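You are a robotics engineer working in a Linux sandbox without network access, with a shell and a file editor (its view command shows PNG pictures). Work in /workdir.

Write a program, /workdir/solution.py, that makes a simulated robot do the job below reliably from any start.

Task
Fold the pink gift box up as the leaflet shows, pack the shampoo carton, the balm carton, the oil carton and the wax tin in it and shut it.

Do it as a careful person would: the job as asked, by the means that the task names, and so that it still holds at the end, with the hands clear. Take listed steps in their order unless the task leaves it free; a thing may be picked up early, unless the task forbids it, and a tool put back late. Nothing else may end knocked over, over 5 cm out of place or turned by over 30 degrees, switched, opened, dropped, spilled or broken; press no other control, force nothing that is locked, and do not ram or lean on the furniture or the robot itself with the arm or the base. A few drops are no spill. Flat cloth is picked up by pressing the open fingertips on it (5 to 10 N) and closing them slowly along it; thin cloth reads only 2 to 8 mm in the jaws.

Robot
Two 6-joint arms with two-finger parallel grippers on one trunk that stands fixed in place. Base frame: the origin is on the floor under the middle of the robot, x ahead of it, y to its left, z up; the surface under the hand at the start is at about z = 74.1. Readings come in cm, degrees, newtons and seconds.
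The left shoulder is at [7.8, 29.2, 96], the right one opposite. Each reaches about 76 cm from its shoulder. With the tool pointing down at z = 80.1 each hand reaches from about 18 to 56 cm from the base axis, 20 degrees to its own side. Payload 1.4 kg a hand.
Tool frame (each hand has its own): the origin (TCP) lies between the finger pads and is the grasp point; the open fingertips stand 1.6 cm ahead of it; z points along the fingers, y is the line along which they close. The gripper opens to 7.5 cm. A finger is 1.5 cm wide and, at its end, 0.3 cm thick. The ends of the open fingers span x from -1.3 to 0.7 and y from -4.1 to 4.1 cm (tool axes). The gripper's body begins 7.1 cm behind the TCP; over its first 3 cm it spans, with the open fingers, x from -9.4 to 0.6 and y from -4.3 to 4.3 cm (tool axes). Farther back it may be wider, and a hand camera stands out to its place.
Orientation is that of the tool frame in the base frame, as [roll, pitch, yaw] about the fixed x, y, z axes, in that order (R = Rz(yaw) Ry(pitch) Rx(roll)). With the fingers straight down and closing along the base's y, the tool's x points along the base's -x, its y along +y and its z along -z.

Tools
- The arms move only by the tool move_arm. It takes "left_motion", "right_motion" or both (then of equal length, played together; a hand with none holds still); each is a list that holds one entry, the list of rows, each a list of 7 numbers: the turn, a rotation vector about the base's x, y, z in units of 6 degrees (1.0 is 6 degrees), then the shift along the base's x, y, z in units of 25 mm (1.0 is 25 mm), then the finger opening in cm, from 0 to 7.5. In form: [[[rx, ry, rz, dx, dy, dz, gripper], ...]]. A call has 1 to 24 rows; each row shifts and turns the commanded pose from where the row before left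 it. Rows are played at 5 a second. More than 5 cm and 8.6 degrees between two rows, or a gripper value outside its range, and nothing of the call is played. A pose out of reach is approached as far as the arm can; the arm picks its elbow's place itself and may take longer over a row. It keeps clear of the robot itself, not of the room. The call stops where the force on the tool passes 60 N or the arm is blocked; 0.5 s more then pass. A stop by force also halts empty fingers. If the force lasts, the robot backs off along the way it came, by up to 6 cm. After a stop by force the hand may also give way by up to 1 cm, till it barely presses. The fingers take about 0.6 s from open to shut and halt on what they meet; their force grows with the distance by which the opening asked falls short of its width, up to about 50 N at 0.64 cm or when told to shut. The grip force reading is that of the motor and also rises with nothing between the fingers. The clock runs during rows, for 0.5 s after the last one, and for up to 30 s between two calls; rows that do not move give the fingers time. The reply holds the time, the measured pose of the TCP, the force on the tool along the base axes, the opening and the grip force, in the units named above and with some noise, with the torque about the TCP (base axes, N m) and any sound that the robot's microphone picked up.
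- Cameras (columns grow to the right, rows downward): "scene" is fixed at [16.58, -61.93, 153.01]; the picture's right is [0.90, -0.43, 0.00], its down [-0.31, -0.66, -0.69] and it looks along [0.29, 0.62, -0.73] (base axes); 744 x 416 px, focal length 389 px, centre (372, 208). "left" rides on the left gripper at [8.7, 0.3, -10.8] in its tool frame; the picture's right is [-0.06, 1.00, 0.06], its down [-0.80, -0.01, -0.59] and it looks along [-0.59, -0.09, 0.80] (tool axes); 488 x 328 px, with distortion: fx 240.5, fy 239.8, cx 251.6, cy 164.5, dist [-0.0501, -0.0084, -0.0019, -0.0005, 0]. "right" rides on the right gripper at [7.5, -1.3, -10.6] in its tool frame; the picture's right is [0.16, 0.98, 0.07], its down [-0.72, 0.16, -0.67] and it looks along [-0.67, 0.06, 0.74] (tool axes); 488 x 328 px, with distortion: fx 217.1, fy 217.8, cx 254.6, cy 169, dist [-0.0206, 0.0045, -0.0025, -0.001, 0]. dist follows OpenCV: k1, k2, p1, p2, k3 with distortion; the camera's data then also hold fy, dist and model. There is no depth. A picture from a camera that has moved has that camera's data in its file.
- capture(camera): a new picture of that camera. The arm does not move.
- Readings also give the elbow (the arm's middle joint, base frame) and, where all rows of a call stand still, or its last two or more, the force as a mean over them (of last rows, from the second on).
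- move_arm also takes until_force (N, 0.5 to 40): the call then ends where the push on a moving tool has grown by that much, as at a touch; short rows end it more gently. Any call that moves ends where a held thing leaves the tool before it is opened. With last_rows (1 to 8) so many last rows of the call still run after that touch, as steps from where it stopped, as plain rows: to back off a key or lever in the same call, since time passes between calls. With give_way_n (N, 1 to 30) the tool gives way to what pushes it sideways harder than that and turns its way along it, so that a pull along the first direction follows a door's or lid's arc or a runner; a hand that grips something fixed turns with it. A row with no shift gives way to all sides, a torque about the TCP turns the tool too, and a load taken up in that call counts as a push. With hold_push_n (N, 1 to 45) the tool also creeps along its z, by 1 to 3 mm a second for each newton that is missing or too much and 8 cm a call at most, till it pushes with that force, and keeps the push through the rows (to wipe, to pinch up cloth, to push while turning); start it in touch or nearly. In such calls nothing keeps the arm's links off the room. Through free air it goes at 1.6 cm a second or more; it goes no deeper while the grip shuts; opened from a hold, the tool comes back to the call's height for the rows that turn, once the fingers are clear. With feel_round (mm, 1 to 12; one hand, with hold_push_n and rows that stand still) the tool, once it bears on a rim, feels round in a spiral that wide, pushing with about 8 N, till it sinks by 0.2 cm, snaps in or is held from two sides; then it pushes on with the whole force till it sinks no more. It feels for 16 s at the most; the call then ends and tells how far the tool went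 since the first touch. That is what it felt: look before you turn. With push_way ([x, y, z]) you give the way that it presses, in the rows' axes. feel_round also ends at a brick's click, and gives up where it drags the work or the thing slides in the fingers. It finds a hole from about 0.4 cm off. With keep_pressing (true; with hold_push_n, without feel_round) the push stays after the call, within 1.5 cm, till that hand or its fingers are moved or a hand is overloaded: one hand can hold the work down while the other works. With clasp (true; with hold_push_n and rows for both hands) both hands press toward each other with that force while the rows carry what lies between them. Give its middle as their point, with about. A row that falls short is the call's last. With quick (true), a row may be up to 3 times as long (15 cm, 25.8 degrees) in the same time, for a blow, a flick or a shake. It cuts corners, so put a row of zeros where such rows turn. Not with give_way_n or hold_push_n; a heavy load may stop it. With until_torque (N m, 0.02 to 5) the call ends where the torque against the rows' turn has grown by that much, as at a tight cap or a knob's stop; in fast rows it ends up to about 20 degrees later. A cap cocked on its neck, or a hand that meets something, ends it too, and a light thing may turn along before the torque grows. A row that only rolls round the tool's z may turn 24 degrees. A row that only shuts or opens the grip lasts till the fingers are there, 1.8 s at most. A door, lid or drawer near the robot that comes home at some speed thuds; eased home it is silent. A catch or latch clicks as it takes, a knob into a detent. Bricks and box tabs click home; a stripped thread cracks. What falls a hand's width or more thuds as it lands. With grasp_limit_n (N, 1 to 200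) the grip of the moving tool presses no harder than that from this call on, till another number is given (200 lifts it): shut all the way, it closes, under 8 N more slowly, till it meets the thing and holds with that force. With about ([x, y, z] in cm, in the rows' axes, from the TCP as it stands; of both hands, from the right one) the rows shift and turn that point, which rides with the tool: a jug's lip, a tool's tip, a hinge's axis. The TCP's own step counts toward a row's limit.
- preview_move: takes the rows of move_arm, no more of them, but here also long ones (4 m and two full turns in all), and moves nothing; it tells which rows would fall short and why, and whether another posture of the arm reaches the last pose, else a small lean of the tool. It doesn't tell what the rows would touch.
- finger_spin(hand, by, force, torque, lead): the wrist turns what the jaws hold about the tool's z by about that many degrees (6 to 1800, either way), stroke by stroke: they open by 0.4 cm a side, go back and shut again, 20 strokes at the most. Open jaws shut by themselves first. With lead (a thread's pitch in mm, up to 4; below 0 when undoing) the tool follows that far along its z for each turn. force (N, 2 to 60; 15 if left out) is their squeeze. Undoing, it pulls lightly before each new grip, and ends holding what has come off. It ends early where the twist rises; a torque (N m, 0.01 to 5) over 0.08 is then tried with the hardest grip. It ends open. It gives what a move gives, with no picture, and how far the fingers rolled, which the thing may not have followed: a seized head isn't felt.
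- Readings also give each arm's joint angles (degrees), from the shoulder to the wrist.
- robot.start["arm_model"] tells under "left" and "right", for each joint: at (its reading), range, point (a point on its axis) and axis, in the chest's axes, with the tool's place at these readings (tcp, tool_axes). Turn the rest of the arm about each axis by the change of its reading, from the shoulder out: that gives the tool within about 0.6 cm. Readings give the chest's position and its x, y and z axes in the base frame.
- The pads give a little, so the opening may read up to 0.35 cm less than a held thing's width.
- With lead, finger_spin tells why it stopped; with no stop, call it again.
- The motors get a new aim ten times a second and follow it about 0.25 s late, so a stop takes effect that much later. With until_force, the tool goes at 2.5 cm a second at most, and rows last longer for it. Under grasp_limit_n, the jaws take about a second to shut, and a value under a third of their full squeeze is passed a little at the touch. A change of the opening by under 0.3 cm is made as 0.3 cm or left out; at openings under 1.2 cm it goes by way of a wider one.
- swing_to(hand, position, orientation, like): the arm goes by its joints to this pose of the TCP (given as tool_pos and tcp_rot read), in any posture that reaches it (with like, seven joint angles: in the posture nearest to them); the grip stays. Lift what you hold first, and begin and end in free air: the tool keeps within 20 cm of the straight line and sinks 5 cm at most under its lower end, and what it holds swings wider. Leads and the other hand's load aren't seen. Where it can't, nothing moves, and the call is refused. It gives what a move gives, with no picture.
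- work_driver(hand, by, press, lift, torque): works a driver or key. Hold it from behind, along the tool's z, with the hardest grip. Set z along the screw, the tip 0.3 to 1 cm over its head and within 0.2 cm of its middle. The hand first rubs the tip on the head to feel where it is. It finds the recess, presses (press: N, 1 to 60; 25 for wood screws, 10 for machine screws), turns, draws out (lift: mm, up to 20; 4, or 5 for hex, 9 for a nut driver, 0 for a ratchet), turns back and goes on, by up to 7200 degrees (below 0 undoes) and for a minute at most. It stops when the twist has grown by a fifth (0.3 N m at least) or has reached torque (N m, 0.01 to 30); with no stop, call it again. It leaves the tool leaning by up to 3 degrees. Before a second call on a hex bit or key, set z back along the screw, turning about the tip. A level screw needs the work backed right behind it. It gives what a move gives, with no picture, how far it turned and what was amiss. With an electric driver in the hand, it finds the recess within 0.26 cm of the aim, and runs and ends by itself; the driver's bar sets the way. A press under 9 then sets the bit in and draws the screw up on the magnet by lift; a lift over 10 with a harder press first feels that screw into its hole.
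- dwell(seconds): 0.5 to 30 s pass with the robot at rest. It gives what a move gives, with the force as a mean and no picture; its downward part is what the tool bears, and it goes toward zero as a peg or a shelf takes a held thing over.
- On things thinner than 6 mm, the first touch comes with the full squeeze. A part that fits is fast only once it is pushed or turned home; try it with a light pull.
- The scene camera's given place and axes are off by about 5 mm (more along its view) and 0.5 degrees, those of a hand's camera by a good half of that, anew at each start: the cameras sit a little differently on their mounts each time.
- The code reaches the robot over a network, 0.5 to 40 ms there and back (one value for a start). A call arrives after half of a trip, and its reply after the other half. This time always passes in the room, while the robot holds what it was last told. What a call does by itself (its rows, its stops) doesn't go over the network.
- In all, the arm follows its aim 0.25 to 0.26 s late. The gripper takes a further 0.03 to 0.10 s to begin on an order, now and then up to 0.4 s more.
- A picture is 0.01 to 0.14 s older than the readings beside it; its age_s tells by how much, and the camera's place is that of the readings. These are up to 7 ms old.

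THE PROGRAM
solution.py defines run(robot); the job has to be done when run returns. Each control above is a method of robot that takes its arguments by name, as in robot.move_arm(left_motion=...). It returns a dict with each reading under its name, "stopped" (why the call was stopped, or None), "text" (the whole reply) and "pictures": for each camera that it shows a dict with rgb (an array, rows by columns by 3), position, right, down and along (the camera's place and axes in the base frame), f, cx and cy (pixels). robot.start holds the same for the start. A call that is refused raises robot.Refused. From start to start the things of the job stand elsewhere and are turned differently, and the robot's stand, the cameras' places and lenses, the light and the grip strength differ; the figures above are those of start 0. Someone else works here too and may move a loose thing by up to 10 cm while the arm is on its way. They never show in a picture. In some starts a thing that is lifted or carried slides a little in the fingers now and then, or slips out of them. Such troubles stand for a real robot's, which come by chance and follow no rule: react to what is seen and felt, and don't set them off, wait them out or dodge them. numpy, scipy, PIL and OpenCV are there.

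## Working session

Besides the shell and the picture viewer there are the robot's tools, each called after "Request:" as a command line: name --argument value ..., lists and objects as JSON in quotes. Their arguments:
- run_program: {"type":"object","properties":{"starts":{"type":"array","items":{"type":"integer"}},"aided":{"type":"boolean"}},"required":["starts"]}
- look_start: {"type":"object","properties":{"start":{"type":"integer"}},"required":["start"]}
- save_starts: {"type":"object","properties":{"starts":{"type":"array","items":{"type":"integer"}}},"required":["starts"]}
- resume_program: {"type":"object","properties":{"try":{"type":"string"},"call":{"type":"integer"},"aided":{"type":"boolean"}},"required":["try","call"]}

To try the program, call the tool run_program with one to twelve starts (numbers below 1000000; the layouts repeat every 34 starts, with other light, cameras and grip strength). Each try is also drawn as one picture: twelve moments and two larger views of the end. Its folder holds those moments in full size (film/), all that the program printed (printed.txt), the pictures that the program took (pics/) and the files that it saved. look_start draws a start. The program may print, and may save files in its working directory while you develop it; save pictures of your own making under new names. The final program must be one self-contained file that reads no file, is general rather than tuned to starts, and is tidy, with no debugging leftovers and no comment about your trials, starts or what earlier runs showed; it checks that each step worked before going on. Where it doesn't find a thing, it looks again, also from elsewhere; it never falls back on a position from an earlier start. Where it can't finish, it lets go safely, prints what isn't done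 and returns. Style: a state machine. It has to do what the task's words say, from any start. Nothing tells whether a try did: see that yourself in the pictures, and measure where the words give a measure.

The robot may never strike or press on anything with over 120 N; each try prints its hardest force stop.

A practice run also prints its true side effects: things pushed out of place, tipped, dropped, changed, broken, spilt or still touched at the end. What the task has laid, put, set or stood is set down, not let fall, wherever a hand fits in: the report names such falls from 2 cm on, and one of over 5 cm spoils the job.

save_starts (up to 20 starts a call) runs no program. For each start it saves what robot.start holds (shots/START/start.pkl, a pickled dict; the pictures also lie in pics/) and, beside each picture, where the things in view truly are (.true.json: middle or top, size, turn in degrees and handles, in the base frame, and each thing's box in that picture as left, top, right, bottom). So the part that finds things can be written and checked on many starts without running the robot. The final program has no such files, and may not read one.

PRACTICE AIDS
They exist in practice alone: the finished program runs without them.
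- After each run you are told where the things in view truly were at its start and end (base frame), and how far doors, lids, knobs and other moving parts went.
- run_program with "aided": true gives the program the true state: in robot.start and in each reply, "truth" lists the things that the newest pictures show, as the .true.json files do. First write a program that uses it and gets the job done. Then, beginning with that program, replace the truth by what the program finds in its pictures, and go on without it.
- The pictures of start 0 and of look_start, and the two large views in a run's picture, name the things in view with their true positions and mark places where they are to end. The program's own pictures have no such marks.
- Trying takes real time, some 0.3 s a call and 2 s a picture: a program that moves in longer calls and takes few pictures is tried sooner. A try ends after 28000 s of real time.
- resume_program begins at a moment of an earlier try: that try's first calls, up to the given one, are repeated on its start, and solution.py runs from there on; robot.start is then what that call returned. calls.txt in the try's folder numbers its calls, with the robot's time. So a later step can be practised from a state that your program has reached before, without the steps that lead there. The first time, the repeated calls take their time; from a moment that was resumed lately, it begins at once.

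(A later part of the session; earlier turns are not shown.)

```bash
cd /workdir && cat src/g_fold.py | head -420
```

```text
# ---------------------------------------------------------------- folding

OUTER, INNER = 1, -1


def fingertip(lean, across):
    """The lowest point of a fingertip when the hand leans so far toward its camera."""
    return np.array([0.475 * np.sign(lean) - 0.075, across, 1.6])


class Stance(namedtuple("Stance", "world hand crease along turn lean")):
    """A hand that closes across a crease. Places are given as x (out from the crease) and z (over the table)."""

    def frame(self):
        return self.world.box() @ crease_frame(self.crease)

    def point(self, finger, grip):
        return fingertip(self.lean, -np.sign(self.turn) * finger * grip / 2)

    def step(self, x, z, tilt, grip, finger=OUTER, force=(0, 0)):
        """A positive tilt raises the outer finger."""
        F, point = self.frame(), self.point(finger, grip)
        R = F[:3, :3] @ rot(EY, -tilt) @ rot(EZ, self.turn) @ DOWN @ rot(EY, -self.lean)
        return Step(tool_at(R, apply(F, (x, self.along, z)), point), grip, F[:3, :3] @ (force[0], 0, force[1]), point)

    def where(self, arm, finger=OUTER):
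        return apply(inv(self.frame()) @ arm.place(), self.point(finger, arm.width))[::2]

    def as_aimed(self, arm):
        """This stance, at that place along the crease where the arm aims now."""
        return self._replace(along=apply(inv(self.frame()) @ arm.aimed(), self.point(0, 0))[1])

    def polar(self, panel, y):
        """How far from the crease, and at which angle, this place on a panel's middle line now is."""
        x, _, z = apply(inv(self.frame()) @ self.world.poses()[panel], (0, y, MID))
        return np.hypot(x, z - MID), heading((x, z - MID))

    def astride(self, z, grip):
        """The fingertips at this height on either side of the standing wall."""
        return self.step(-0.35 if self.crease == "front" else 4 * cos(self.world.angle(self.crease)), z, 0, grip, 0)

    def pinch(self, x, tilt, width, press, squeeze=0.0):
        """The inner finger presses on the card at x, and the jaws are told to shut to less than this width."""
        return self.step(x, BOARD, tilt, width, INNER, (0, -press))._replace(grip=width - squeeze)

    def on_corner(self):
        """This stance, turned so that the outer fingertip's lowest corner is the first to meet the card's edge."""
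        return self._replace(turn=self.turn - 5 * np.sign(self.turn * self.lean))

    def pin(self, x, tilt, width, press):
        """A pinch that also draws the card a little inward."""
        return self.step(x, BOARD, tilt, width, INNER, (-0.1 * press, -press))

    def pry(self, arm, turn, inward, press):
        """A turn about the inner fingertip from where the hand is, which leaves no twist in the wrist."""
        F, T, point = self.frame()[:3, :3], arm.place(), self.point(INNER, arm.width)
        return Step(tool_at(rot(F[:, 1], -turn) @ T[:3, :3], apply(T, point), point), arm.grip, F @ (-inward, 0, -press), point)

    def bend(self, x, radius, angle, press):
        """A pinch whose outer fingertip is behind a flap at this angle, so far from its crease."""
        across = behind(radius, angle) - (x, BOARD)
        step = self.step(x, BOARD, heading(across), norm(across), INNER, (-np.interp(angle, (115, 150), (0, 0.3 * press)), -press))
        return step._replace(point=self.point(np.interp(angle, (110, 160), (-1, 0)), step.grip))

    def scoop(self, length, angle, push=0.0, overlap=1.8):
        """The slanted outer finger under the edge of a flap at this angle, and later behind it."""
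        steep = max(angle, 65)
        x, z = behind(length, angle) - overlap * ray(steep)
        inward = -np.interp(steep - angle, (0, 25), (0, push))
        return self.step(x, max(z, 0.1), -25, 3.0, force=(inward * cos(angle), inward * sin(angle)))

    def heave(self, length, angle, push=0.0):
        """The slanted, shut fingers under the lid or the back wall, and 2 cm past this place on it."""
        tilt = np.interp(angle, (5, 20, 48, 76), (-40, -62, -62, -40))
        steep = max(angle, 106 + tilt)
        x, z = behind(length, angle) - 2 * ray(steep)
        return self.step(x, max(z, 0.3), tilt, 0.2, INNER, (-push * sin(angle), push * cos(angle)))

    def nudge(self, x):
        """The shut fingertips over the sloping back wall, behind an ear."""
        return self.step(x, 3.3, 0, 0.2, INNER)

    def lower(self, angle, push=0.0, brace=0.0):
        """The inner finger on the lid, at this angle to the upright back wall; the outer one closes in behind the wall."""
        place = behind(5.6, 90 + angle) + (0, WALL)
        across = (np.interp(angle, (40, 64), (2.5, MID)), 3.8) - place
        return self.step(*place, max(heading(across), -40), min(norm(across), WIDE), INNER,
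                         (-brace - push * cos(angle), -push * sin(angle)))

    def tuck(self, lid, flap, push=0.0, down=0.0):
        """From the front, the shut fingertips on the face of the lid's flap, when lid and flap are at these angles."""
        T = self.world.poses(changes={"back": 88, "lid": lid + 2, "flap": flap})["flap"]
        x, _, z = apply(inv(self.frame()) @ T, PANELS["flap"].crease + (0, 2.8, -0.3))
        return self.step(x, z, -40, 0.2, INNER, (-push, -push * cos(lid) - down))

    def stop(self, x, z, down=0.0):
        """The shut fingertips before the front wall, slanted out of the lid's way."""
        return self.step(x, z, -32, 0.2, INNER, (0, -down))

    def flush(self, rise, down=0.0):
        """The outer fingertip over the rim, and the inner one over the shut lid."""
        return self.step(-0.4, TOP + rise, 0, 1.8, OUTER, (0, -down))

    def clamp(self, wall, tilt, grip, radius=WALL - 0.25, down=0.0):
        """The jaws over the inner wall and the rim, with their tips on the front wall when that is at this angle."""
        return self.step(*(radius * ray(wall) + (0, MID)), tilt, grip, 0, (0, -down))

    def sweep(self, wall, over, push=0.0, outside=0.0):
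        """The inner fingertip low on the inner wall, at this angle to the front wall at that; the outer one trails."""
        x, z = WALL * ray(wall) + 0.66 * ray(wall + 62) + behind(1.0, wall + over)
        return self.step(x + outside, max(z, 4.3), -42, 4.6, INNER, (-push, 0))

    def prop(self, wall):
        """The outer fingertip behind the front wall at this angle, and the inner one on the inner wall."""
        return self.step(*behind(3.1, wall), -42, 4.0)

    def roll(self, over, down):
        """The outer fingertip on the upright front wall, and the inner one on the inner wall at this angle to it."""
        outer = np.array([MID, np.interp(over, (90, 150), (2.7, 2.0))])
        across = outer - (-0.5, WALL + 0.3) - behind(3.3, 88 + over)
        return self.step(*outer, min(heading(across), 0), norm(across), OUTER, (-4, -down))

    def sleeve(self, z, grip, down=0.0, tilt=0):
        """The jaws over the upright front wall, down to this height. A tilt draws the inner wall downward."""
        slant = (WALL - z) * sin(0.7 * tilt)
        return self.step(MID + slant, z, tilt, max(grip, 1 + slant), OUTER, (0, -down))._replace(grip=grip)


def behind(radius, angle):
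    """The place on the outer face of a flap at this angle, so far from its crease."""
    return np.array([radius * cos(angle) + MID * sin(angle), MID + radius * sin(angle) - MID * cos(angle)])


class Astride(namedtuple("Astride", "world hand ear turn skew lean")):
    """A hand astride a side wall at an ear. Places are given from the ear's crease: inward, and along the wall."""

    def step(self, finger, inward, along, z, grip, tilt=0, force=(0, 0)):
        """That finger's leading corner at this place; a tilt lowers the outer finger."""
        box, signs = self.world.box(), -np.sign(PANELS[self.ear].crease) * (1, 1, 0)
        R = rot(EY, -signs[0] * tilt) @ rot(EZ, self.turn + self.skew) @ DOWN @ rot(EY, -self.lean)
        point = fingertip(0.5 - self.fin_leads(), -finger * np.sign(R[0, 1]) * signs[0] * grip / 2)
        place = signs * (inward - HALF_X, along - 7.82, 0) + z * EZ
        return Step(box @ tool_at(R, place, point), grip, box[:3, :3] @ (signs * (*force, 0)), point)

    def fin_leads(self):
        return int(self.turn * PANELS[self.ear].crease[1] < 0)

    def poke(self, angle, push=0.0):
        """The outer fingertip low behind the ear, where it does not tip the side wall."""
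        inward, along = 4.4 * sin(angle), -4.4 * cos(angle)
        return self.step(OUTER, inward, along, 1.3, np.clip(2.8 - inward, 3.5, WIDE), 18,
                         (push * cos(angle), push * sin(angle)))

    def swing(self, angle, push=0.0, gap=1.0):
        """The inner finger behind the ear's top edge, and the other one clear of the wall or, with no gap, against it."""
        outside = 0.1 + gap * (1.5 + WALL * cos(min(self.world.angle("side" + self.ear[-1]), 90)))
        lead = 2.5 * np.tan(RAD * (42 - self.lean if self.fin_leads() else self.lean))
        inward, along = 3.5 * sin(angle) - MID * cos(angle), -3.5 * cos(angle) - MID * sin(angle)
        return self.step(INNER, inward, along - lead, 2.2, inward + outside, 0, (push * cos(angle), push * sin(angle)))


class Hold(namedtuple("Hold", "world hand place turn lean grip")):
    """Fingertips that press the box to the table."""

    def step(self, force=(0, 0, 0)):
        box, point = self.world.box(), fingertip(self.lean, 0)
        R = box[:3, :3] @ rot(EZ, self.turn) @ DOWN @ rot(EY, -self.lean)
        return Step(tool_at(R, apply(box, self.place), point), self.grip, force, point)


def flap_length(name):
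    outline = PANELS[name].outline
    return apply(inv(crease_frame(name)), np.column_stack([outline, np.zeros(len(outline))]))[:, 0].max()


class Folder(Packer):
    """The ways of bending the card."""

    slips = 0   # how often a flat flap's edge has slipped off the finger of late

    def crack_forces(self):
        """How hard to press on the card and to draw it, to lift a flat flap's edge."""
        return ((33, 4), (38, 7), (43, 10), (48, 12))[min(self.slips, 3)]

    def count_slip(self, slipped):
        """After some slips the step is planned anew, for a posture that can press hard enough."""
        self.slips = self.slips + 1 if slipped else int(np.clip(self.slips - 1, 0, 3))
        if slipped and self.slips % 3 == 0:
            raise Setback("the card's edge slips off the finger")

    def stances(self, crease, alongs, leans=(-12, -3, 4, 12, 19, 26)):
        for hand, along, turn, lean in itertools.product(HANDS, alongs, (90, -90), leans):
            yield 0.02 * abs(lean - 4) + 0.06 * abs(along - alongs[0]), Stance(self.world, hand, crease, along, turn, lean)

    def holds(self, places, blocks=(), z=BOARD, grip=6.0, leans=(-20, -8, 3, 20, 35), force=22, margin=0.5):
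        """Ranked ways of pressing on the box at these places, of which the first is liked best."""
        options = []
        for hand, place, turn, lean in itertools.product(HANDS, places, range(0, 360, 30), leans):
            hold = Hold(self.world, hand, (*place, z), turn, lean, grip)
            options.append((0.05 * norm(np.subtract(place, places[0])) + 0.012 * abs(lean), hand,
                            [hold.step(-force * EZ), hold.step().raised(7.5 - z)], hold))
        return self.rank(options, [(T, low - margin, high + margin) for T, low, high in self.standing()] + list(blocks))

    def rim_holds(self, xs, force):
        """Ranked ways of pressing on the rolled front wall, with the fingertips lying across it."""
        holds = self.holds([(x, -7.75) for x in xs], z=TOP, grip=0.3, leans=(0,), force=force, margin=0)
        return [option for option in holds if abs(sin(option[4].turn)) > 0.4]

    def press(self, hold, force):
        arm = self.arms[hold.hand]
        arm.settle(hold.step().raised(1))
        if arm.miss(hold.step())[2] > 1.8:
            raise Setback("something is in the way of the holding hand")
        arm.go(hold.step(), hold.step(-force * EZ))
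        self.world.loosen_box(0.3, 1)
        if arm.miss(hold.step())[2] > 0.9:
            raise Setback("the holding hand does not reach the card")

    def release(self, hold):
        arm = self.arms[hold.hand]
        arm.relax()
        self.lift(hold.hand)
        self.world.loosen_box(0.8, 2)

    def take_hold(self, hold, hand, step, force):
        """One hand holds the box down, and the other waits over its first step."""
        self.travel(**{hold.hand: self.over(hold.step()), hand: self.over(step)})
        self.look_again()
        self.press(hold, force)

    def look_again(self, cameras=CAMERAS, doubts=None):
        """A look that also makes sure that the box still is where the step was planned for."""
        before = self.world.x[:2].copy()
        self.look(cameras, doubts)
        if self.world.match < 0.6 and not doubts:
            self.inspect(cameras)
        if norm(self.world.x[:2] - before) > 2.5 or self.world.match < 0.35:
            raise Setback("the box has been moved")

    def track(self, place):
        """The panels' poses as the box goes straight to this place (x, y, yaw), with the lid laid flat."""
        track = []
        for between in np.linspace(self.world.x[World.PLACE], place, 6):
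            with self.world.box_at(between):
                track.append(self.world.poses(changes={name: 0 for name in NAMES if "back" in lineage(name)}))
        return track

    def pushed(self, track):
        """Each good that lies in the box's track, with the place to which the box would push it."""
        for good in list(self.world.goods.values()):
            gaps = [min(block_distance(good.dots() - 2 * EZ, *block).min() for block in panel_blocks(poses)) for poses in track]
            met = np.less(gaps, min(gaps[0] - 0.2, 1.0))
            if met.any():
                yield good, apply(track[-1]["floor"] @ inv(track[met.argmax() - 1]["floor"]), good.place())

    def toll(self, place):
        """What speaks against bringing the box to this place: goods in the way, or the leaflet."""
        track = self.track(place)
        gaps = [min(self.off_leaflet(corners_of(block)).min() for block in panel_blocks(poses)) for poses in track]
        if min(gaps) < min(gaps[0] - 0.2, 1.0):
            return np.inf
        return sum(2 + 0.5 * norm(end - good.place()) for good, end in self.pushed(track))

    def put_aside(self, good, track):
        """Moves a good out of the box's track, if a hand can take it; tells whether it did."""
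        ease, grasp = self.best(self.grasps(good, 1.6))
        if ease > -6:
            self.pick(good, grasp)
            self.set_down(self.arms[grasp.hand], [block for poses in track[1::2] for block in panel_blocks(poses)])
        return ease > -6

    def move_box(self, place):
        """Brings the box to this place, after putting aside the goods that it would cover, or push far or toward the edge."""
        track = self.track(place)
        met = list(self.pushed(track))
        for good, end in met:
            if self.world.angle("back") > 5 or self.inland(end) < 7 or norm(end - good.place()) > 7:
                self.put_aside(good, track)
        (self.drag if self.handles() else self.slide)(place)
        if met:
            self.seek_goods([good.name for good, _ in met])

    def clear_for(self, plan, enough):
        """Puts aside a good that hinders the plan, if that would be good enough with none about; tells whether it did."""
        world = self.world
        with world.without(KINDS):
            free = plan()[0]
        for name, good in list(world.goods.items()) if free > enough else ():
            with world.without(set(KINDS) - {name}):
                hinders = plan()[0] < free - 1.5
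            if hinders and self.put_aside(good, []):
                self.seek_goods([name])
                return True
        return False

    def berths(self, least):
        """Places between the arms, so far behind the table's edge at least, to which the box could be brought."""
        world, berths = self.world, []
        square = world.x[3] + wrap(heading(world.table[:, 0]) - world.x[3], 180)
        yaws = square + np.arange(-28, 29, 14) if self.handles() else [world.x[3]]
        for depth, aside, yaw in itertools.product(np.arange(least, 22, 3), range(-16, 17, 8), yaws):
            x = (world.table[:3, 3] @ world.table[:3, 0] + depth - aside * world.table[1, 0]) / world.table[0, 0]
            if 33 < x and (x < 41 or depth < 17):
                berths.append(np.array([x, aside, yaw]))
        return sorted(berths, key=lambda place: norm((place - world.x[World.PLACE]) * (1, 1, 0.3)))

    def better_berth(self, plan, best, least, fair):
        """A place for the box at which the plan beats this score, or None."""
        berth = None
        for place in self.berths(least):
            toll, met = self.toll(place), [good.name for good, _ in self.pushed(self.track(place))]
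            if toll < -best:
                with self.world.box_at(place), self.world.without(met):
                    best, berth = max((best, berth), (plan()[0] - toll, place), key=lambda pair: pair[0])
            if berth is not None and best > fair + 0.5:
                break
        return berth

    def arrange(self, plan, least=7.0, fair=-3.0):
        """The best plan, after moving goods or the box if the plan is less than fair as they stand."""
        for moves_left in range(5, -1, -1):
            found, brink = plan(), 5 * max(least - 1.5 - self.inland(self.world.x[:3]), 0)
            if found[0] - brink >= fair or not moves_left:
                break
            if not self.clear_for(plan, max(fair + brink - 2, found[0] + 1.5)):
                berth = self.better_berth(plan, found[0] - brink + 1, least, fair)
                if berth is None:
                    break
                self.move_box(berth)
        if found[1] is None:
            raise Setback("the hands have no room for the next step")
        self.chosen = [choice[1:] for choice in found[1:]]
        return found[1:]

    def slide(self, place):
        """Presses lightly on the flat blank and slides it to this place (x, y, yaw)."""
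        world, options = self.world, []
        for _, cost, hand, _, hold in self.holds([(x, y) for x in (0, -4, 4, -7, 7) for y in (6, 0)], grip=2.0, force=8):
            with world.box_at(place):
                room = self.room(hand, [hold.step(-11 * EZ), hold.step().raised(7)], (), self.standing())[0]
            if room > -1:
                options.append((cost - self.comfort(room), hand, [hold.step(), hold.step().raised(7)], hold))
        hold = self.best(self.rank(options, self.loose(), self.standing()))[1]
        if hold is None:
            return self.slide(self.halfway(place))
        self.alone(hold.hand, hold.step())
        self.look_again([hold.hand, "scene"])
        self.press(hold, 8)
        pull = 2.5 * unit(np.append(place[:2] - world.x[:2], 0))
        world.x[:2] = place[:2]
        self.arms[hold.hand].go(hold.step(pull - 8 * EZ), speed=0.7, rest=1)
        world.loosen_box(1, 8)
        self.release(hold)
        self.look()

    def halfway(self, place):
        here = self.world.x[World.PLACE]
        if norm(place - here) < 6:
            raise Setback("no hand can move the box")
        return (here + place) / 2

    def handles(self):
        """The walls that stand, and by which the box can be drawn."""
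        return [name for name in (*SIDES, "front") if abs(self.world.angle(name) - 90) < 16]

    def drag(self, place):
        """Takes the box by a wall and draws it to this place (x, y, yaw)."""
        world, here, options = self.world, self.world.x[World.PLACE], []
        for cost, s in itertools.chain(*[self.stances(name, (0, -4, 4)) for name in self.handles()]):
            with world.box_at(place):
                room = self.room(s.hand, [s.astride(7, 3.5), s.astride(2.8, 3.5)], (), self.standing())[0]
            if room > -1:
                options.append((cost - self.comfort(room), s.hand, [s.astride(7, 3.5), s.astride(2.8, 3.5)], s))
        stance = self.best(self.rank(options, self.loose(), self.standing()))[1]
        if stance is None:
            return self.drag(self.halfway(place))
        arm = self.arms[stance.hand]
        self.alone(stance.hand, stance.astride(7, 3.5))
        self.look_again([stance.hand, "scene"])
        arm.settle(stance.astride(5.8, 3.5))
        arm.go(stance.astride(2.8, 3.5), stance.astride(2.8, 0), speed=0.6, rest=2, grasp_limit_n=35)
        grasp, path = inv(arm.place()) @ world.box(), []
        for between in np.linspace(world.x[World.PLACE], place, 5):
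            with world.box_at(between):
                path.append(stance.astride(3.0, 0))
        arm.go(*path, speed=0.7, rest=1)
        box = arm.place() @ grasp
        world.x[World.PLACE] = *box[:2, 3], here[2] + wrap(heading(box[:, 0]) - here[2])
        world.loosen_box(1, 5)
        arm.relax()
        arm.go(arm.here()._replace(grip=3.5), grasp_limit_n=200)
        self.lift(stance.hand)
        self.look()

    def spread(self, side, y):
        """Slides the jaws down a side wall at y and opens them, which pushes a good there away from the wall."""
        along = apply(inv(crease_frame(side)), (0, np.clip(y, -4.5, 4.5), 0))[1]
        stance = self.best(self.rank([(cost, s.hand, [s.astride(7, 3.5), s.astride(1.5, 3.0)], s)
                                      for cost, s in self.stances(side, [along])], self.loose(), self.standing()))[1]
        if stance:
            arm = self.arms[stance.hand]
            self.alone(stance.hand, stance.astride(7, 3.5))
            self.look_again([stance.hand, "scene"])
            arm.settle(stance.astride(5.8, 3.5))
            arm.go(*[stance.astride(*way) for way in ((3.5, 3.0), (3.5, 0.5), (1.7, 0.7), (1.5, 2.8))], speed=0.3, rest=2)
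            self.lift(stance.hand)
            self.world.loosen_box(0.8, 2)
            self.review(stance.hand)

    def straddle(self, stance, x, press):
        """Presses the inner finger on the card at x, and tells at which tilt the outer one just leaves the table."""
        arm, lowest = self.arms[stance.hand], np.inf
        arm.glide(stance.step(x, 2.5, -5, WIDE, INNER))
        self.look([stance.hand])
        arm.settle(stance.step(x, 1.2, -5, WIDE, INNER))
        arm.go(stance.pinch(x, -5, WIDE, 0), stance.pinch(x, -5, WIDE, 5), speed=0.3)
        for tilt in range(-5, 4):
            arm.go(stance.pin(x, tilt, WIDE, press), speed=0.5)
```

```bash
cd /workdir && sed -n 420,670p src/g_fold.py
```

```text
            arm.go(stance.pin(x, tilt, WIDE, press), speed=0.5)
            lowest = min(lowest, stance.where(arm)[1])
            if stance.where(arm)[1] > lowest + 0.15:
                break
        return tilt - (stance.where(arm)[1] - lowest) / WIDE / RAD

    def crack(self, stance, length, rise):
        """Lifts a flat flap's edge by friction, so far that its crease gives."""
        arm, stance = self.arms[stance.hand], stance.on_corner()
        press, draw = self.crack_forces()
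        x = length - 7.1 + 0.3 * (self.slips % 5 == 4)
        level = self.straddle(stance, x, press) - 0.3
        arm.go(stance.pin(x, level, WIDE, press))
        arm.go(stance.pin(x, level, 7, press)._replace(grip=6.1), rest=3, grasp_limit_n=0.45 * press)
        low = stance.where(arm)[1]
        for turns in range(18):
            inward = np.clip(draw + 8 * (stance.where(arm, INNER)[0] - x + 0.2), 2, draw)
            arm.nip()
            arm.go(*[stance.pry(arm, turn, inward, press) for turn in (0.3, 1.5, 2.7)])
            press -= turns > 6
            if stance.where(arm)[1] > low + rise or turns > 1 and arm.squeeze < 1.5 or arm.width < length + 0.3:
                break
        arm.go(stance.pry(arm, 0, 0, 25)._replace(grip=min(arm.width + 1, WIDE)))
        self.let_go(stance, stance.where(arm, INNER)[0], heading(stance.where(arm) - stance.where(arm, INNER)))

    def let_go(self, stance, x, tilt):
        self.arms[stance.hand].glide(stance.pinch(x, tilt, WIDE, 0), stance.step(x + 0.3, 2.5, 26, WIDE, INNER),
                                     speed=1.5, grasp_limit_n=200)
        self.world.loosen_box(0.5, 2)

    def gauge(self, stance, step=None):
        """Looks from here and from over the inner side of the crease, or the step, since one view can't tell a flap's angle."""
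        arm, first = self.arms[stance.hand], self.picture(stance.hand)
        arm.glide(step or stance.step(max(stance.where(arm, INNER)[0], -3), 3, 0, WIDE, INNER))
        self.inspect([stance.hand, "scene"], [first])
        if self.world.match < 0.35:
            raise Setback("the box does not look as it should")

    def ratchet(self, stance, length, top, press=24):
        """Takes a flap whose edge is off the table as far over as one pinch can, up to the top angle."""
        arm, start, upright = self.arms[stance.hand], self.world.angle(stance.crease), min(top, 100)
        edge = behind(length, start)
        x = max(max(edge[0], 0.3) + 0.5 - WIDE, -length - 0.8)
        level = np.interp(edge[1], (1, 2, 4), (-4, -1, 5))
        radius = min(length - 1.2, 0.15 - 0.5 * x)

        def on_edge(angle, tilt):
            return (behind(length, angle) - (x, BOARD)) @ (cos(tilt), sin(tilt))

        arm.settle(stance.step(x, 1.1, level, WIDE, INNER))
        arm.go(stance.pinch(x, level, WIDE, 0), stance.pinch(x, level, WIDE, press))
        if start < 70:
            arm.go(stance.pinch(x, level, 6.9, press, 0.8), rest=2, grasp_limit_n=0.45 * press)
            for tilt in (14, 28):
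                width = arm.width - 0.6
                arm.go(stance.pinch(x, tilt, width, press, min(1.2, width - on_edge(upright + 10, 28))), speed=0.5)
            while on_edge(upright + 5, 28) < arm.width < width - 0.5:
                width = arm.width - 0.5
                arm.go(stance.pinch(x, 28, width, press, 0.8), speed=0.5, rest=1)
        if start >= 70 or arm.width < on_edge(100, 28):
            path = [stance.bend(x, radius, angle, press) for angle in np.linspace(100, top if radius > 1.9 else 120, 6)]
            arm.go(*path, speed=0.5, rest=1, grasp_limit_n=0.7 * press)
            arm.go(*path[::-1], speed=0.5)
        arm.go(stance.pinch(x, 20, WIDE, press), speed=0.5, grasp_limit_n=200)
        self.let_go(stance, x, 20)

    def flap_options(self, name, alongs, length=None, whole=True):
        """Ranked stances for lifting a flap's edge and, if whole, for working it right over."""
        length, back, press = length or flap_length(name), self.world.angle("back"), self.crack_forces()[0]
        return self.rank([(cost + 2 * (not -5 < s.lean < 22), s.hand, [
            s.step(length - 7, 7, 0, WIDE, INNER), s.pin(length - 7.1, -5, WIDE, press), s.pin(length - 7, 26, 6.5, press - 6)]
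            + whole * [s.bend(-length - 0.8, 0.55 + length / 2, angle, 24) for angle in (126, 170)]
            + ([self.on_lid(s, back).raised(3)] if back > 5 else []), s)
            for cost, s in self.stances(name, alongs)], self.standing(but="back" if "lid" in lineage(name) else name))

    def on_lid(self, stance, back):
        """The inner finger over its place on the lid, when the back wall is at this angle and the lid in proportion."""
        world, step = self.world, stance.step(flap_length(stance.crease) - 7, 2.5, -4.4, WIDE, INNER)
        place = apply(inv(world.box()) @ step.T, step.point)
        lid = world.poses(changes={"back": back, "lid": world.angle("lid") * back / max(world.angle("back"), 1)})["lid"]
        return step._replace(T=tool_at(step.T[:3, :3], apply(lid, place), step.point)).raised(back / 12)

    def bear_down(self, stance):
        """Brings the springy lid down near the table with the inner finger."""
        world = self.world
        self.arms[stance.hand].glide(*[self.on_lid(stance, back) for back in np.linspace(world.angle("back"), 0, 4)], speed=1.2)
        for name in ("back", "lid"):
            world.expect(name, min(world.angle(name), 6), 4)

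    def ear_stance(self, name):
        end = np.sign(PANELS[name].crease[1])
        places = [(x, -end * y) for x in (0, -4, 4) for y in (3, 10.5, 16)]

        def plan():
            options = []
            for hand, turn, skew, lean in itertools.product(HANDS, (90, -90), (0, -12, 12), (16, 26, 36)):
                s = Astride(self.world, hand, name, turn, skew, lean)
                steps = [s.poke(-45).raised(6), s.poke(-45), s.poke(100, 2), s.swing(30), s.swing(90, 2), s.swing(180)]
                options.append((0.1 * abs(skew) + 0.04 * (36 - lean), hand, steps, s))
            return self.choose(self.rank(options, self.loose(), self.standing()), self.holds(places))

        return self.arrange(plan)

    def poke_ear(self, stance):
        arm, start = self.arms[stance.hand], min(self.world.angle(stance.ear) - 24, -42)
        arm.glide(stance.poke(start).raised(5))
        self.look([stance.hand])
        arm.settle(stance.poke(start))
        arm.go(*[stance.poke(angle, 2) for angle in np.linspace(start + 20, 80, 6)], speed=0.6)
        arm.go(*[stance.poke(angle) for angle in (50, 20)])

    def turn_ear(self, stance, top):
        """Swings an ear in, and pinches it toward its side wall up to the top angle."""
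        arm, start = self.arms[stance.hand], self.world.angle(stance.ear) - 25
        arm.glide(stance.swing(start).raised(4))
        self.look([stance.hand])
        arm.settle(stance.swing(start))
        arm.go(*[stance.swing(angle, 1.5) for angle in np.linspace(start, 110, 5)], stance.swing(130, 1.5, 0.25), speed=0.6)
        arm.go(stance.swing(145, 0, 0), stance.swing(top, 0, 0), speed=0.3, rest=2, grasp_limit_n=25)
        arm.go(stance.swing(135, 0, 0), *[stance.swing(angle) for angle in (110, 90, 70)], speed=0.6, grasp_limit_n=200)

    def front_stance(self):
        def plan():
            works = self.rank([(cost, s.hand, [s.scoop(11, 0).raised(11), s.scoop(11, 0), s.scoop(9.7, 95), s.clamp(20, -35, 0, down=15),
                                               s.clamp(0, 26, 0, down=18), s.sweep(20, 55, 0, 2), s.prop(90), s.sleeve(1, 1, 14),
                                               s.sleeve(10, 3)], s)
                               for cost, s in self.stances("front", (0, -2, 2))], self.loose(), self.standing("front"))
            return self.choose(works, self.holds([(x, y) for x in (0, -3, 3) for y in (3.5, 5)]))

        return self.arrange(plan, 7, -7.5)

    def scoop_front(self, stance):
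        """Gets a finger under the lifted front edge, and raises the three front panels by it."""
        arm, length = self.arms[stance.hand], stance.polar("inner", -17.9)[0]
        arm.settle(stance.scoop(11.2, 0).raised(0.5))
        arm.go(stance.step(10.6, 0, -25, 3, force=(0, -2)))
        arm.follow([stance.scoop(length, angle, 4) for angle in range(6, 99)], 1, 8, 1.3)

    def curl_front(self, stance):
        """Clamps the inner wall and the rim and turns them together, since a stiff rim would keep the tabs from going home."""
        arm, radius = self.arms[stance.hand], WALL
        arm.go(stance.scoop(9.7, 70), stance.clamp(52, -35, 3.5, 7.5), stance.clamp(45, -35, 3, radius), speed=0.8)
        for grip in (2.5, 1.5):
            radius += WALL - 0.25 - norm(stance.where(arm, 0) - (0, MID))
            arm.go(stance.clamp(45, -35, grip, radius), speed=0.4, rest=1)
        arm.go(stance.clamp(45, -35, 0, radius), speed=0.3, rest=3, grasp_limit_n=35)
        if not 0.13 < arm.width < 0.9:
            raise Setback("the front wall did not come up")
        arm.follow([stance.clamp(wall, -35, 0) for wall in range(45, 2, -1)], 4, 18)
        arm.go(*[stance.clamp(0, tilt, 0, down=18) for tilt in (-20, 0, 26)], speed=0.5, rest=1)
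        arm.go(stance.clamp(25, 22, 0), stance.clamp(55, 22, 0), speed=0.6)
        arm.go(stance.clamp(38, 5, 3.5), stance.step(3.2, 10.5, 0, 3.5, 0), grasp_limit_n=200)

    def roll_front(self, stance):
        """Pushes the front wall upright by the inner wall, and rolls that over the ears and down."""
        arm, wall, over = self.arms[stance.hand], min(self.world.angle("front"), 55), min(self.front_roll(), 95)
        arm.glide(self.over(stance.sweep(wall, over, outside=2.2)))
        arm.settle(stance.sweep(wall, over, outside=2.2))
        arm.go(stance.sweep(wall, over), *[stance.sweep(angle, over + 8, 3) for angle in np.linspace(wall + 8, 70, 4)], speed=0.6)
        arm.follow([stance.prop(angle) for angle in range(42, 92)], 3, 8)
        for over, down in ((95, 2), (115, 5), (135, 8), (152, 8)):
            arm.go(stance.roll(over, down), speed=0.3, rest=1, grasp_limit_n=20)

    def front_roll(self):
        return self.world.angle("rim") + self.world.angle("inner")

    def seat_front(self, stance):
        """Pinches the rolled wall shut. The tabs drag on the floor, less with each pinch, and then drop into the slots."""
        arm = self.arms[stance.hand]
        for squeeze in (30, 45, 50, 50, 50):
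            arm.go(stance.sleeve(0.9, 3.0, 2), speed=0.4, rest=1)
            if stance.where(arm)[1] > 3.4:
                break
            arm.go(stance.sleeve(1.1, 0), speed=0.25, rest=4, grasp_limit_n=squeeze)
            if arm.width < 0.98 or self.tabs_clicked():
                break
        shut = 0.5 < arm.width < 1.3 and stance.where(arm)[1] < 3.4
        for tilt in (0, 7, 14, 20):
            if shut and not self.tabs_clicked():
                arm.go(stance.sleeve(1.1, 0.3 * (tilt == 0), 5, tilt), speed=0.3, rest=2, grasp_limit_n=22)
        arm.go(stance.sleeve(1.1, max(arm.width, 2.5), 2), speed=0.2, rest=1)
        arm.relax()
        arm.go(stance.step(0.75, max(stance.where(arm)[1], 1.8), 0, 6.8), speed=0.5, grasp_limit_n=200)
        if not shut:
            raise Setback("the front wall did not roll over")

    def press_tabs(self, x, most):
        """Presses on the rolled wall from above, ever harder, till the tabs click."""
        hold, = self.arrange(lambda: self.best(self.rim_holds([x], 28)))
        arm = self.arms[hold.hand]
        self.alone(hold.hand, hold.step())
        self.look([hold.hand])
        self.press(hold, 10)
        for force in range(14, most + 1, 4):
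            _, across, above = arm.miss(hold.step()) @ self.world.box()[:3, :3]
            if not self.tabs_clicked() and above > -0.7 and abs(across) < 0.55:
                arm.go(hold.step(-force * EZ), speed=0.3, rest=2)
        self.release(hold)
        self.inspect()

    def tabs_clicked(self):
        return sum(arm.clicks for arm in self.arms.values()) >= 2

    def lid_options(self, length, last, alongs=(0, -2, 2)):
        return self.rank([(cost + 0.3 * abs(s.along), s.hand, [
            s.heave(length + 3, 0).raised(7), *[s.heave(length, angle) for angle in (0, 20, 48)], s.heave(8.8, 30), s.heave(8.8, 102),
            *[s.lower(angle, angle / 9) for angle in (30, 66, 90) if angle <= last]], s)
            for cost, s in self.stances("back", alongs, (-12, 4, 20, 35))], self.loose(), self.standing("back"))

    def raise_lid(self, stance, panel, y):
        """Lifts the lid by its far end, slides in under it, and pushes it close to its hinge till the back wall stands."""
        arm, (length, start) = self.arms[stance.hand], stance.polar(panel, y)
        outside = stance.heave(max(length, stance.polar("flap", 32)[0]) + 3.3, min(start, 40) - 3)
        arm.glide(self.over(outside))
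        self.look_again()
        arm.settle(outside.raised(0.5))
        arm.go(outside._replace(force=-2 * EZ), speed=0.3)
        clear = arm.miss(outside)[2] + 0.25   # slanted fingertips would jam on the table
        if clear > 1.5:
            raise Setback("something is in the way behind the lid")
        arm.go(outside.raised(clear), *[stance.heave(length - 0.6, angle).raised(clear)
                                        for angle in np.linspace(min(start, 40) + 1, 48, 10)], speed=0.7)
        arm.go(stance.heave(14, 40), stance.heave(8.8, 30), speed=0.8)
        arm.go(*[stance.heave(8.8, angle, 2.5) for angle in np.linspace(40, 102, 7)], speed=0.5, rest=1)
        self.world.loosen_box(0.6, 2)
        self.look(doubts={"back": (12, 92), "lid": (8, 80)})
        if 45 < self.world.angle("back") < 78:   # the lid's hinge has given way, so push the wall itself
            arm.go(stance.heave(8.8, 66), stance.heave(7.4, 40), stance.heave(5.8, 40), speed=0.6)
            arm.go(*[stance.heave(5.8, angle, 5) for angle in (55, 70, 85, 95)], speed=0.4, rest=1)
            self.world.loosen_box(0.6, 2)
            self.look(doubts={"back": (12, 92), "lid": (8, 80)})

    def tuck_ear(self, name):
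        """Pushes a back ear in again that stands out over the back wall and would jam it."""
        along = apply(inv(crease_frame("back")), (5.6 * np.sign(PANELS[name].crease[0]), 0, 0))[1]
        stance, = self.arrange(lambda: self.best(self.rank([(cost, s.hand, [s.nudge(3).raised(4), s.nudge(3), s.nudge(0)], s)
                                                            for cost, s in self.stances("back", [along])], (), self.standing())))
        arm = self.arms[stance.hand]
        self.alone(stance.hand, stance.nudge(3))
        self.look_again([stance.hand, "scene"])
        arm.settle(stance.nudge(3))
        arm.go(stance.nudge(-0.5), speed=0.4, rest=1)
        arm.go(stance.nudge(1))
        self.lift(stance.hand)
        self.world.loosen_box(0.6, 2)
```

```bash
cd /workdir && cat src/h_job.py src/i_run.py
```

```text
# ---------------------------------------------------------------- the job

FRONT_RANGES = {"front": (0, 96), "rim&inner": (0, 92)}
LID_RANGES = {"back": (0, 92), "lid": (0, 96)}
BACK_EARS = ("back ear+", "back ear-")
AJAR = 73   # from this angle of the lid on, its flap is in the box
TUCKS = (("flap", 110, 50, 45), ("wing+", 178, 89, 83), ("wing-", 178, 89, 83))   # bent over to, to stay at, at least


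def ears_of(side):
    return "front ear" + side[-1], "back ear" + side[-1]


class Job(Folder):
    """The steps of the job. Each looks what is left to do, does it and checks it, or raises a Setback."""

    unsure = frozenset()   # the creases on which work was broken off

    def survey(self):
        """Finds the blank, the table's edge and the goods, and measures the arms' errors against the blank."""
        world = self.world
        views = [self.picture(camera) for camera in CAMERAS]
        if world.find_box(views, np.arange(-180, 180, 4)) < 0.45 or world.observe(views, {}) < 0.6:
            self.park()
            raise Setback("the blank is not in view")
        for hand, (turn, height) in itertools.product(HANDS, ((-40, 13), (20, 9), (-90, 9))):
            place = (np.clip(world.x[0] - 7, 33, 38), 9 * SIDE[hand], world.x[2] + height)
            self.alone(hand, Step(tool_at(rot(EZ, turn * SIDE[hand]) @ DOWN, place), 3.0))
            views.append(self.picture(hand))
            world.sight_fingers(views[-1], self.arms[hand].width)
            world.observe(views[-1:], {})
        self.park()
        world.find_table(views + self.look())
        self.seek_goods(KINDS, views)

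    def crease(self, stance, top, goal, least):
        """Works a flap over in pinches, each up to the top angle, till it stays at the goal or gains no more."""
        world, name, place = self.world, stance.crease, self.world.x[:2].copy()
        if name in self.unsure:
            self.doubts = {name: (0, 102)}
            self.gauge(stance)
        self.unsure |= {name}
        for _ in range(14):
            before = world.angle(name)
            self.doubts = {name: (0, 36 if before < 7 else min(goal + 36, 102))}
            if name in SIDES and before > 50:
                self.doubts = {name: (32, 96), "&".join(ears_of(name)): (-52, 0)}
            if before >= goal:
                break
            if norm(world.x[:2] - place) > 3.5:
                raise Setback("the box has crept away")
            if before < 7:
                self.crack(stance, flap_length(name), 2.7)
                self.gauge(stance)
                self.count_slip(world.angle(name) < 4)
            else:
                self.ratchet(stance, flap_length(name), top)
                self.gauge(stance)
            if least < world.angle(name) < before + 1.5:
                break
        if world.angle(name) < least:
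            raise Setback(f"the {name.strip('+-')} does not stay up")
        self.unsure -= {name}

    def fold_sides(self):
        """Folds up the sides, first the one that the hands can best get at."""
        for _ in range(4):
            names = [name for name in SIDES if name in self.unsure
                     or self.world.angle(name) < 78 and max(map(self.world.angle, ears_of(name))) < 35]
            if not names:
                return
            stance, = self.arrange(lambda: max((self.best(self.flap_options(name, (0, -3, 3, -6, 6))) for name in names),
                                               key=lambda plan: plan[0]), 7, -2)
            self.alone(stance.hand, stance.step(flap_length(stance.crease) - 7, 0, 0, WIDE, INNER))
            self.look_again()
            self.crease(stance, 172, 86, 78)
            self.lift(stance.hand)
        if min(map(self.world.angle, SIDES)) < 74:
            raise Setback("a side does not stay up")

    def fold_ears(self):
        for name in ears_of("side+") + ears_of("side-"):
            self.doubts = {name: (-60, 102)}
            for _ in range(4):
                if self.world.angle(name) >= 84:
                    break
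                stance, hold = self.ear_stance(name)
                self.take_hold(hold, stance.hand, stance.poke(-42), 15)
                if self.world.angle(name) < 35:
                    self.poke_ear(stance)
                    self.lift(stance.hand)
                    self.inspect()
                if self.world.angle(name) > 15:
                    self.turn_ear(stance, 178)
                    self.lift(stance.hand)
                self.release(hold)
                self.inspect()
            if self.world.angle(name) < 78:
                raise Setback("an ear does not stay in")

    def fold_front(self):
        world, self.doubts = self.world, FRONT_RANGES
        if not self.tabs_clicked() and world.angle("front") < 80:
            if world.angle("front") + self.front_roll() < 18:
                stance, = self.arrange(lambda: self.best(self.flap_options("rim", (0, -1.5, 1.5), 5.07, False)))
                self.alone(stance.hand, stance.step(-2, 0, 0, WIDE, INNER))
                self.crack(stance, 5.07, 3.4)
                self.gauge(stance)
                self.count_slip(world.angle("front") + self.front_roll() < 4)
                self.lift(stance.hand)
            stance, hold = self.front_stance()
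            outside = stance.scoop(11, 0).raised(11)
            self.take_hold(hold, stance.hand, stance.step(2, 11, 0, 3), 26)
            self.gauge(stance, outside)
            if self.front_roll() < 42 or world.angle("front") < 8:
                self.scoop_front(stance)
                self.curl_front(stance)
                self.gauge(stance, outside)
            if self.front_roll() < 38 or world.angle("front") < 6:
                raise Setback("the front wall did not come up")
            self.roll_front(stance)
            self.seat_front(stance)
            self.lift(stance.hand)
            self.release(hold)
            self.inspect()
        for x, most in ((0, 22), (-4, 26), (4, 30)):
            if not self.tabs_clicked() and world.angle("front") >= 80:
                self.press_tabs(x, most)
        if not self.tabs_clicked():
            raise Setback("the tabs have not clicked home")
        self.doubts = {}
        for name, angle in {"front": 89.5, "rim": 80, "inner": 99}.items():
            world.expect(name, angle)
        for name in (*SIDES, "front ear+", "front ear-"):
            world.expect(name, 89.3)

    def raise_back(self):
        world = self.world
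        if world.angle("flap") < 18 or "flap" in self.unsure:
            stance, = self.arrange(lambda: self.best(self.flap_options("flap", (0, -3, 3), whole=False)))
            self.alone(stance.hand, stance.step(-3, 0, 0, WIDE, INNER))
            self.crease(stance, 55, 18, 18)
            self.lift(stance.hand)

        def plan():
            raised = panel_blocks(world.poses(changes={"back": 90, "lid": 22}))
            return self.choose(self.lid_options(23.6, 0), self.holds([(x, y) for x in (0, -3, 3) for y in (-3, -1.5)], raised[5:7], grip=3.0))

        stance, hold = self.arrange(plan, 7, -7.5)
        arm, self.doubts = self.arms[stance.hand], LID_RANGES
        self.take_hold(hold, stance.hand, stance.heave(26.6, 0), 14)
        self.raise_lid(stance, "flap", 32)
        stood = world.angle("back") > 70
        arm.go(stance.heave(8.8, 76), stance.heave(14, 56), stance.heave(22, 40), stance.heave(28, 25))
        self.inspect()
        self.lift(stance.hand)
        self.release(hold)
        self.inspect()
        if not stood:
            raise Setback("the back wall did not come up")

    def fold_tucks(self):
        """The wings must stand by themselves to pass the sides. The flap is to keep its spring, which holds the lid."""
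        world = self.world

        def holds():
            return self.rim_holds((0, -4, 4), 12) if world.packed else self.holds([(x, y) for x in (0, -3, 3) for y in (-3, 0)])

        for name, top, goal, least in TUCKS:
            if world.packed and self.lid_angle() < AJAR:
                self.doubts = {name: (0, 130)}
                self.overlook()
            if world.packed and world.angle("lid") > 30:   # such a lid can't be pressed flat again
                continue
            if world.angle(name) < least or name in self.unsure:
                stance, hold = self.arrange(lambda: self.choose(self.flap_options(name, (0, -2, 2)), holds()))
                self.take_hold(hold, stance.hand, self.on_lid(stance, world.angle("back")), 12)
                self.bear_down(stance)
                self.crease(stance, top, goal, least)
                world.expect("back", 25, 5)
                self.lift(stance.hand)
                self.release(hold)
                self.doubts = LID_RANGES
                self.inspect()

    def unpacked(self):
        return [name for name in KINDS if name not in self.world.packed]

    def pack(self):
        world = self.world
        for name in self.unpacked():
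            for _ in range(3):
                self.seek_goods([name])
                if name not in world.goods:
                    raise Setback(f"the {name} is not in view")
                good = world.goods[name]
                if self.best(self.grasps(good, 1.6))[0] > -4:
                    break
                self.draw_near(good)
            else:
                raise Setback(f"the {name} can't be taken")

            def plan():
                pairs = itertools.product(self.grasps(world.goods.get(name, good), 1.6), self.grasps(self.slot(good)[0], 0))
                return max(((self.comfort(a[0]) + self.comfort(b[0] + 1) - a[1], a[4], b[4]) for a, b in pairs
                            if (a[4].hand, a[4].lean) == (b[4].hand, b[4].lean) and b[0] > 0.1),
                           key=lambda pair: pair[0], default=(-np.inf, None, None))

            take, put = self.arrange(plan, 8)
            self.pick(world.goods.get(name, good), take)
            self.stow(put)
        for name, (side, sign) in itertools.product(KINDS, (("side+", 1), ("side-", -1))):
            x, y, _ = max(world.packed[name].corners(), key=lambda corner: sign * corner[0])
            if sign * x > 7.9 and self.lid_angle() < 15:   # it lies in the way of the lid's wing
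                self.spread(side, (y + world.packed[name].place()[1]) / 2)
        for _ in range(3 * (self.lid_angle() < 0)):
            self.doubts = dict.fromkeys(BACK_EARS, (54, 98))
            self.overlook()
            name = min(BACK_EARS, key=world.angle)
            if world.angle(name) > 83:
                break
            self.tuck_ear(name)

    def lid_angle(self):
        return self.world.angle("back") + self.world.angle("lid") - 90

    def shut(self):
        """One hand stops the box at its front while the other brings the lid down; then the first tucks the flap in."""
        world, self.doubts = self.world, LID_RANGES

        def plan(along):   # the hands face each other, or they would turn the box
            fronts = self.rank([(cost + 0.3 * abs(along), s.hand, [
                s.stop(0.6, 0.2), s.stop(4, 10), s.step(-1.5, 7, -40, 0.2, INNER), s.flush(0, 12)], s)
                for cost, s in self.stances("front", [-along], (-12, 4, 20, 35))], self.loose(), self.standing("back"))
            return self.choose(self.lid_options(20, 90, [along]), fronts)

        back, front = self.arrange(lambda: max(map(plan, (0, -2, 2)), key=lambda pair: pair[0]), 13.5, -7.5)
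        self.travel(**{back.hand: self.over(back.heave(26, 0)), front.hand: front.stop(4, 8)})
        self.look_again()
        if self.lid_angle() < AJAR:
            self.swing_lid(back, front)
            self.tuck_flap(back, front)
        self.press_flush(self.arms[back.hand], front.as_aimed(self.arms[front.hand]))
        if not self.is_shut():
            raise Setback("the lid does not stay shut")

    def swing_lid(self, back, front):
        """Stands the back wall up and brings the lid over the box, which the other hand keeps from sliding."""
        pusher, tucker = self.arms[back.hand], self.arms[front.hand]
        tucker.settle(front.stop(1.5, 1))
        tucker.go(front.stop(0.6, 0.6), front.stop(0.6, 0.2, 6))
        if self.lid_angle() < 20:
            self.raise_lid(back, "lid", 28.16)
            if self.world.angle("back") < 70:
                raise Setback("the back wall did not come up")
            pusher.go(back.heave(8.8, 80), back.heave(8.8, 56), back.heave(12.2, 56), speed=0.8)
            pusher.go(*[back.heave(12.2, angle, 1.5) for angle in (75, 92, 105)], speed=0.5)
        else:
            self.travel(**{back.hand: self.over(back.lower(30))})
            pusher.go(back.lower(30))
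        pusher.go(*[back.lower(angle, 2.2) for angle in (40, 48, 56, 66)], speed=0.5)
        for name in BACK_EARS:
            self.world.expect(name, 91)
        tucker.relax()
        tucker.glide(front.stop(3.5, 2), front.stop(4, 9))

    def is_shut(self):
        return self.lid_angle() > 84

    def set_ajar(self, back, aim):
        """Lowers the lid till its flap hangs just over the rim, and tells at what angle the hand aims for that."""
        pusher = self.arms[back.hand]
        for _ in range(4):
            self.world.loosen_box(0.6, 2)
            self.look_again(doubts={"back": (88, 88), "lid": (30, 85)})
            if abs(self.lid_angle() - 66) < 3:
                break
            aim += np.clip(0.9 * (66 - self.lid_angle()), -8, 8)
            pusher.go(back.as_aimed(pusher).lower(aim, 2.2), speed=0.4)
        if abs(self.lid_angle() - 66) > 7:
            raise Setback("the lid does not come down")
        return aim

    def bend_flap(self, back, front, aim, lower):
        """One hand braces the lid's hinge while the other bends the flap in. Tells the lid's angle and the two forces."""
        world, pusher, tucker = self.world, self.arms[back.hand], self.arms[front.hand]
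        tucker.settle(front.tuck(self.lid_angle(), world.angle("flap") - 10).raised(1.2))
        self.look([front.hand])
        lid, push, spare, lag = self.lid_angle() + lower, 1.0, 2.5, 0.0
        tucker.settle(front.tuck(lid, world.angle("flap") - 15))
        for bends in ((*np.linspace(world.angle("flap"), 104, 5)[1:], 104), (104, 104)):
            back, front = back.as_aimed(pusher), front.as_aimed(tucker)
            for flap in bends:
                step = front.tuck(lid, flap, push)
                tucker.go(step.raised(-lag)._replace(force=step.force), speed=0.4)
                lag = np.clip(lag + 0.7 * tucker.miss(step)[2], 0, 1)
                push = np.clip(push + 3 * tucker.miss(step) @ front.frame()[:3, 0] + (flap < 100), 1, 11)
                spare = np.clip(spare - 3 * pusher.miss(back.lower(aim)) @ back.frame()[:3, 0], 2, 8)
                pusher.go(back.lower(aim, 0.7, max(push - spare, 0)))
            world.loosen_box(0.4, 1)
            world.expect("lid", world.angle("lid"), 4)
            self.look_again(doubts={"flap": (40, 120)})
        return lid, push, max(push - spare, 0)

    def tuck_flap(self, back, front):
        """Bends the flap in, anew from another place on it if the finger slid off, and draws it down into the box."""
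        world, pusher, tucker = self.world, self.arms[back.hand], self.arms[front.hand]
        aim, rest = 66, world.angle("flap")
        for lower in (1.5, 3, 0):
            aim = self.set_ajar(back, aim)
            lid, push, brace = self.bend_flap(back, front, aim, lower)
            back, front = back.as_aimed(pusher), front.as_aimed(tucker)
            if world.angle("flap") >= 85:
                break
            tucker.go(front.tuck(lid, 90, push / 2), speed=0.4)
            pusher.go(back.lower(aim, 2.2), speed=0.4)
            tucker.glide(front.tuck(lid, 80), front.tuck(lid, rest - 25), front.stop(4, 9), speed=0.6)
            world.expect("flap", rest, 4)
        else:
            raise Setback("the flap does not bend in")
        for angle in np.linspace(lid, 78, 4)[1:]:
            tucker.go(front.tuck(angle, 107, push, 1), speed=0.4)
            pusher.go(back.lower(aim + angle - lid, 2.2, brace * (angle < 78)), speed=0.3)
        if tucker.miss(front.tuck(78, 107))[2] > 0.9:   # the flap's edge stands on the rim
            tucker.go(front.tuck(72, 118, push + 1), front.tuck(78, 112, push + 1, 1), speed=0.3)
        tucker.go(front.tuck(75, 92), front.tuck(74, 50), speed=0.4)
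        pusher.go(back.lower(max(aim, 66) + 19, 4), speed=0.3)

    def press_flush(self, pusher, front):
        """Presses the lid home with one finger, till the other one bears on the rim."""
        world, tucker = self.world, self.arms[front.hand]
        tucker.glide(front.stop(1.5, 11), front.flush(5.5))
        world.loosen_box(0.6, 2)
        world.expect("flap", 90)
        self.look(doubts={"lid": (70, 92)})
        tucker.settle(front.flush(1.5 + LID * cos(self.lid_angle())))
        tucker.go(front.flush(1), front.flush(0, 10), speed=0.4, rest=1)
        pusher.relax()
        pusher.glide(*[pusher.here()._replace(grip=WIDE).raised(rise) for rise in (0.4, 5)], speed=0.5)
        tucker.relax()
        self.lift(front.hand)
        world.loosen_box(0.6, 2)
        self.inspect()

    def clear_up(self):
        self.park()
        self.look(doubts=LID_RANGES)

    def recover(self):
        """Lets go gently, clears the hands, and looks how things stand."""
        self.chosen, self.failed = [], self.failed + self.chosen
        for arm in self.arms.values():
            arm.relax()
        for arm in self.arms.values():
            if arm.carried and arm.width > arm.carried.size[1] - 0.9:
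                self.set_down(arm)
            arm.carried = None
            arm.go(arm.here()._replace(grip=min(arm.width + 3.5, WIDE)), speed=0.5, grasp_limit_n=200)
        for hand in sorted(HANDS, key=lambda hand: -self.arms[hand].place()[2, 3]):
            self.lift(hand)
        self.park()
        self.world.loosen_box(1.5, 4)
        self.look(doubts=LID_RANGES if self.world.angle("back") > 3 else self.doubts)
        if self.doubts:
            views = self.overlook()
            for side in SIDES if self.world.match < 0.7 and not self.tabs_clicked() else ():
                self.world.update(views, {side: (0, 96)})
        self.seek_goods(self.unpacked())


# ---------------------------------------------------------------- the state machine

class State(enum.Enum):
    """The states in their order: what each is for, its step, and how often that may be tried."""
    SURVEY = ("find the blank", Job.survey, 3)
    SIDES = ("fold up the sides", Job.fold_sides, 10)
    EARS = ("turn in the ears", Job.fold_ears, 5)
    FRONT = ("roll the front wall over and click its tabs home", Job.fold_front, 8)
    BACK = ("fold up the back wall", Job.raise_back, 6)
    TUCKS = ("fold the wings and the flap", Job.fold_tucks, 8)
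    PACK = ("pack the goods", Job.pack, 10)
    SHUT = ("shut the lid", Job.shut, 5)
    CLEAR = ("take the hands clear", Job.clear_up, 3)
    DONE = ("", None, 0)

    def __init__(self, purpose, step, tries):
        self.purpose, self.step, self.tries = purpose, step, tries

    def onward(self):
        """This state and those after it."""
        return list(State)[list(State).index(self):]


RETREAT = {State.EARS: State.SIDES, State.SHUT: State.TUCKS}   # after a setback, what is checked again first


def attempt(job, step):
    """Takes a step, and tells whether it worked."""
    try:
        step(job)
        return True
    except (Setback, job.robot.Refused) as trouble:
        print("Setback:", trouble)
        return False


def work(job, state):
    failures = dict.fromkeys(State, 0)
    while state is not State.DONE and failures[state] < state.tries:
        if not attempt(job, state.step):
            failures[state] += 1
            any(attempt(job, Job.recover) for _ in range(3))
            if failures[state] < state.tries:
                state = RETREAT.get(state, state)
        elif state is State.CLEAR and not job.is_shut():
            state = State.SHUT
            failures[state] += 1
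        else:
            state = state.onward()[1]
    return state


def run(robot):
    left = work(Job(robot), State.SURVEY).onward()[:-1]
    print("Not done: " + "; ".join(state.purpose for state in left) if left else "The box is folded, packed and shut.")
```

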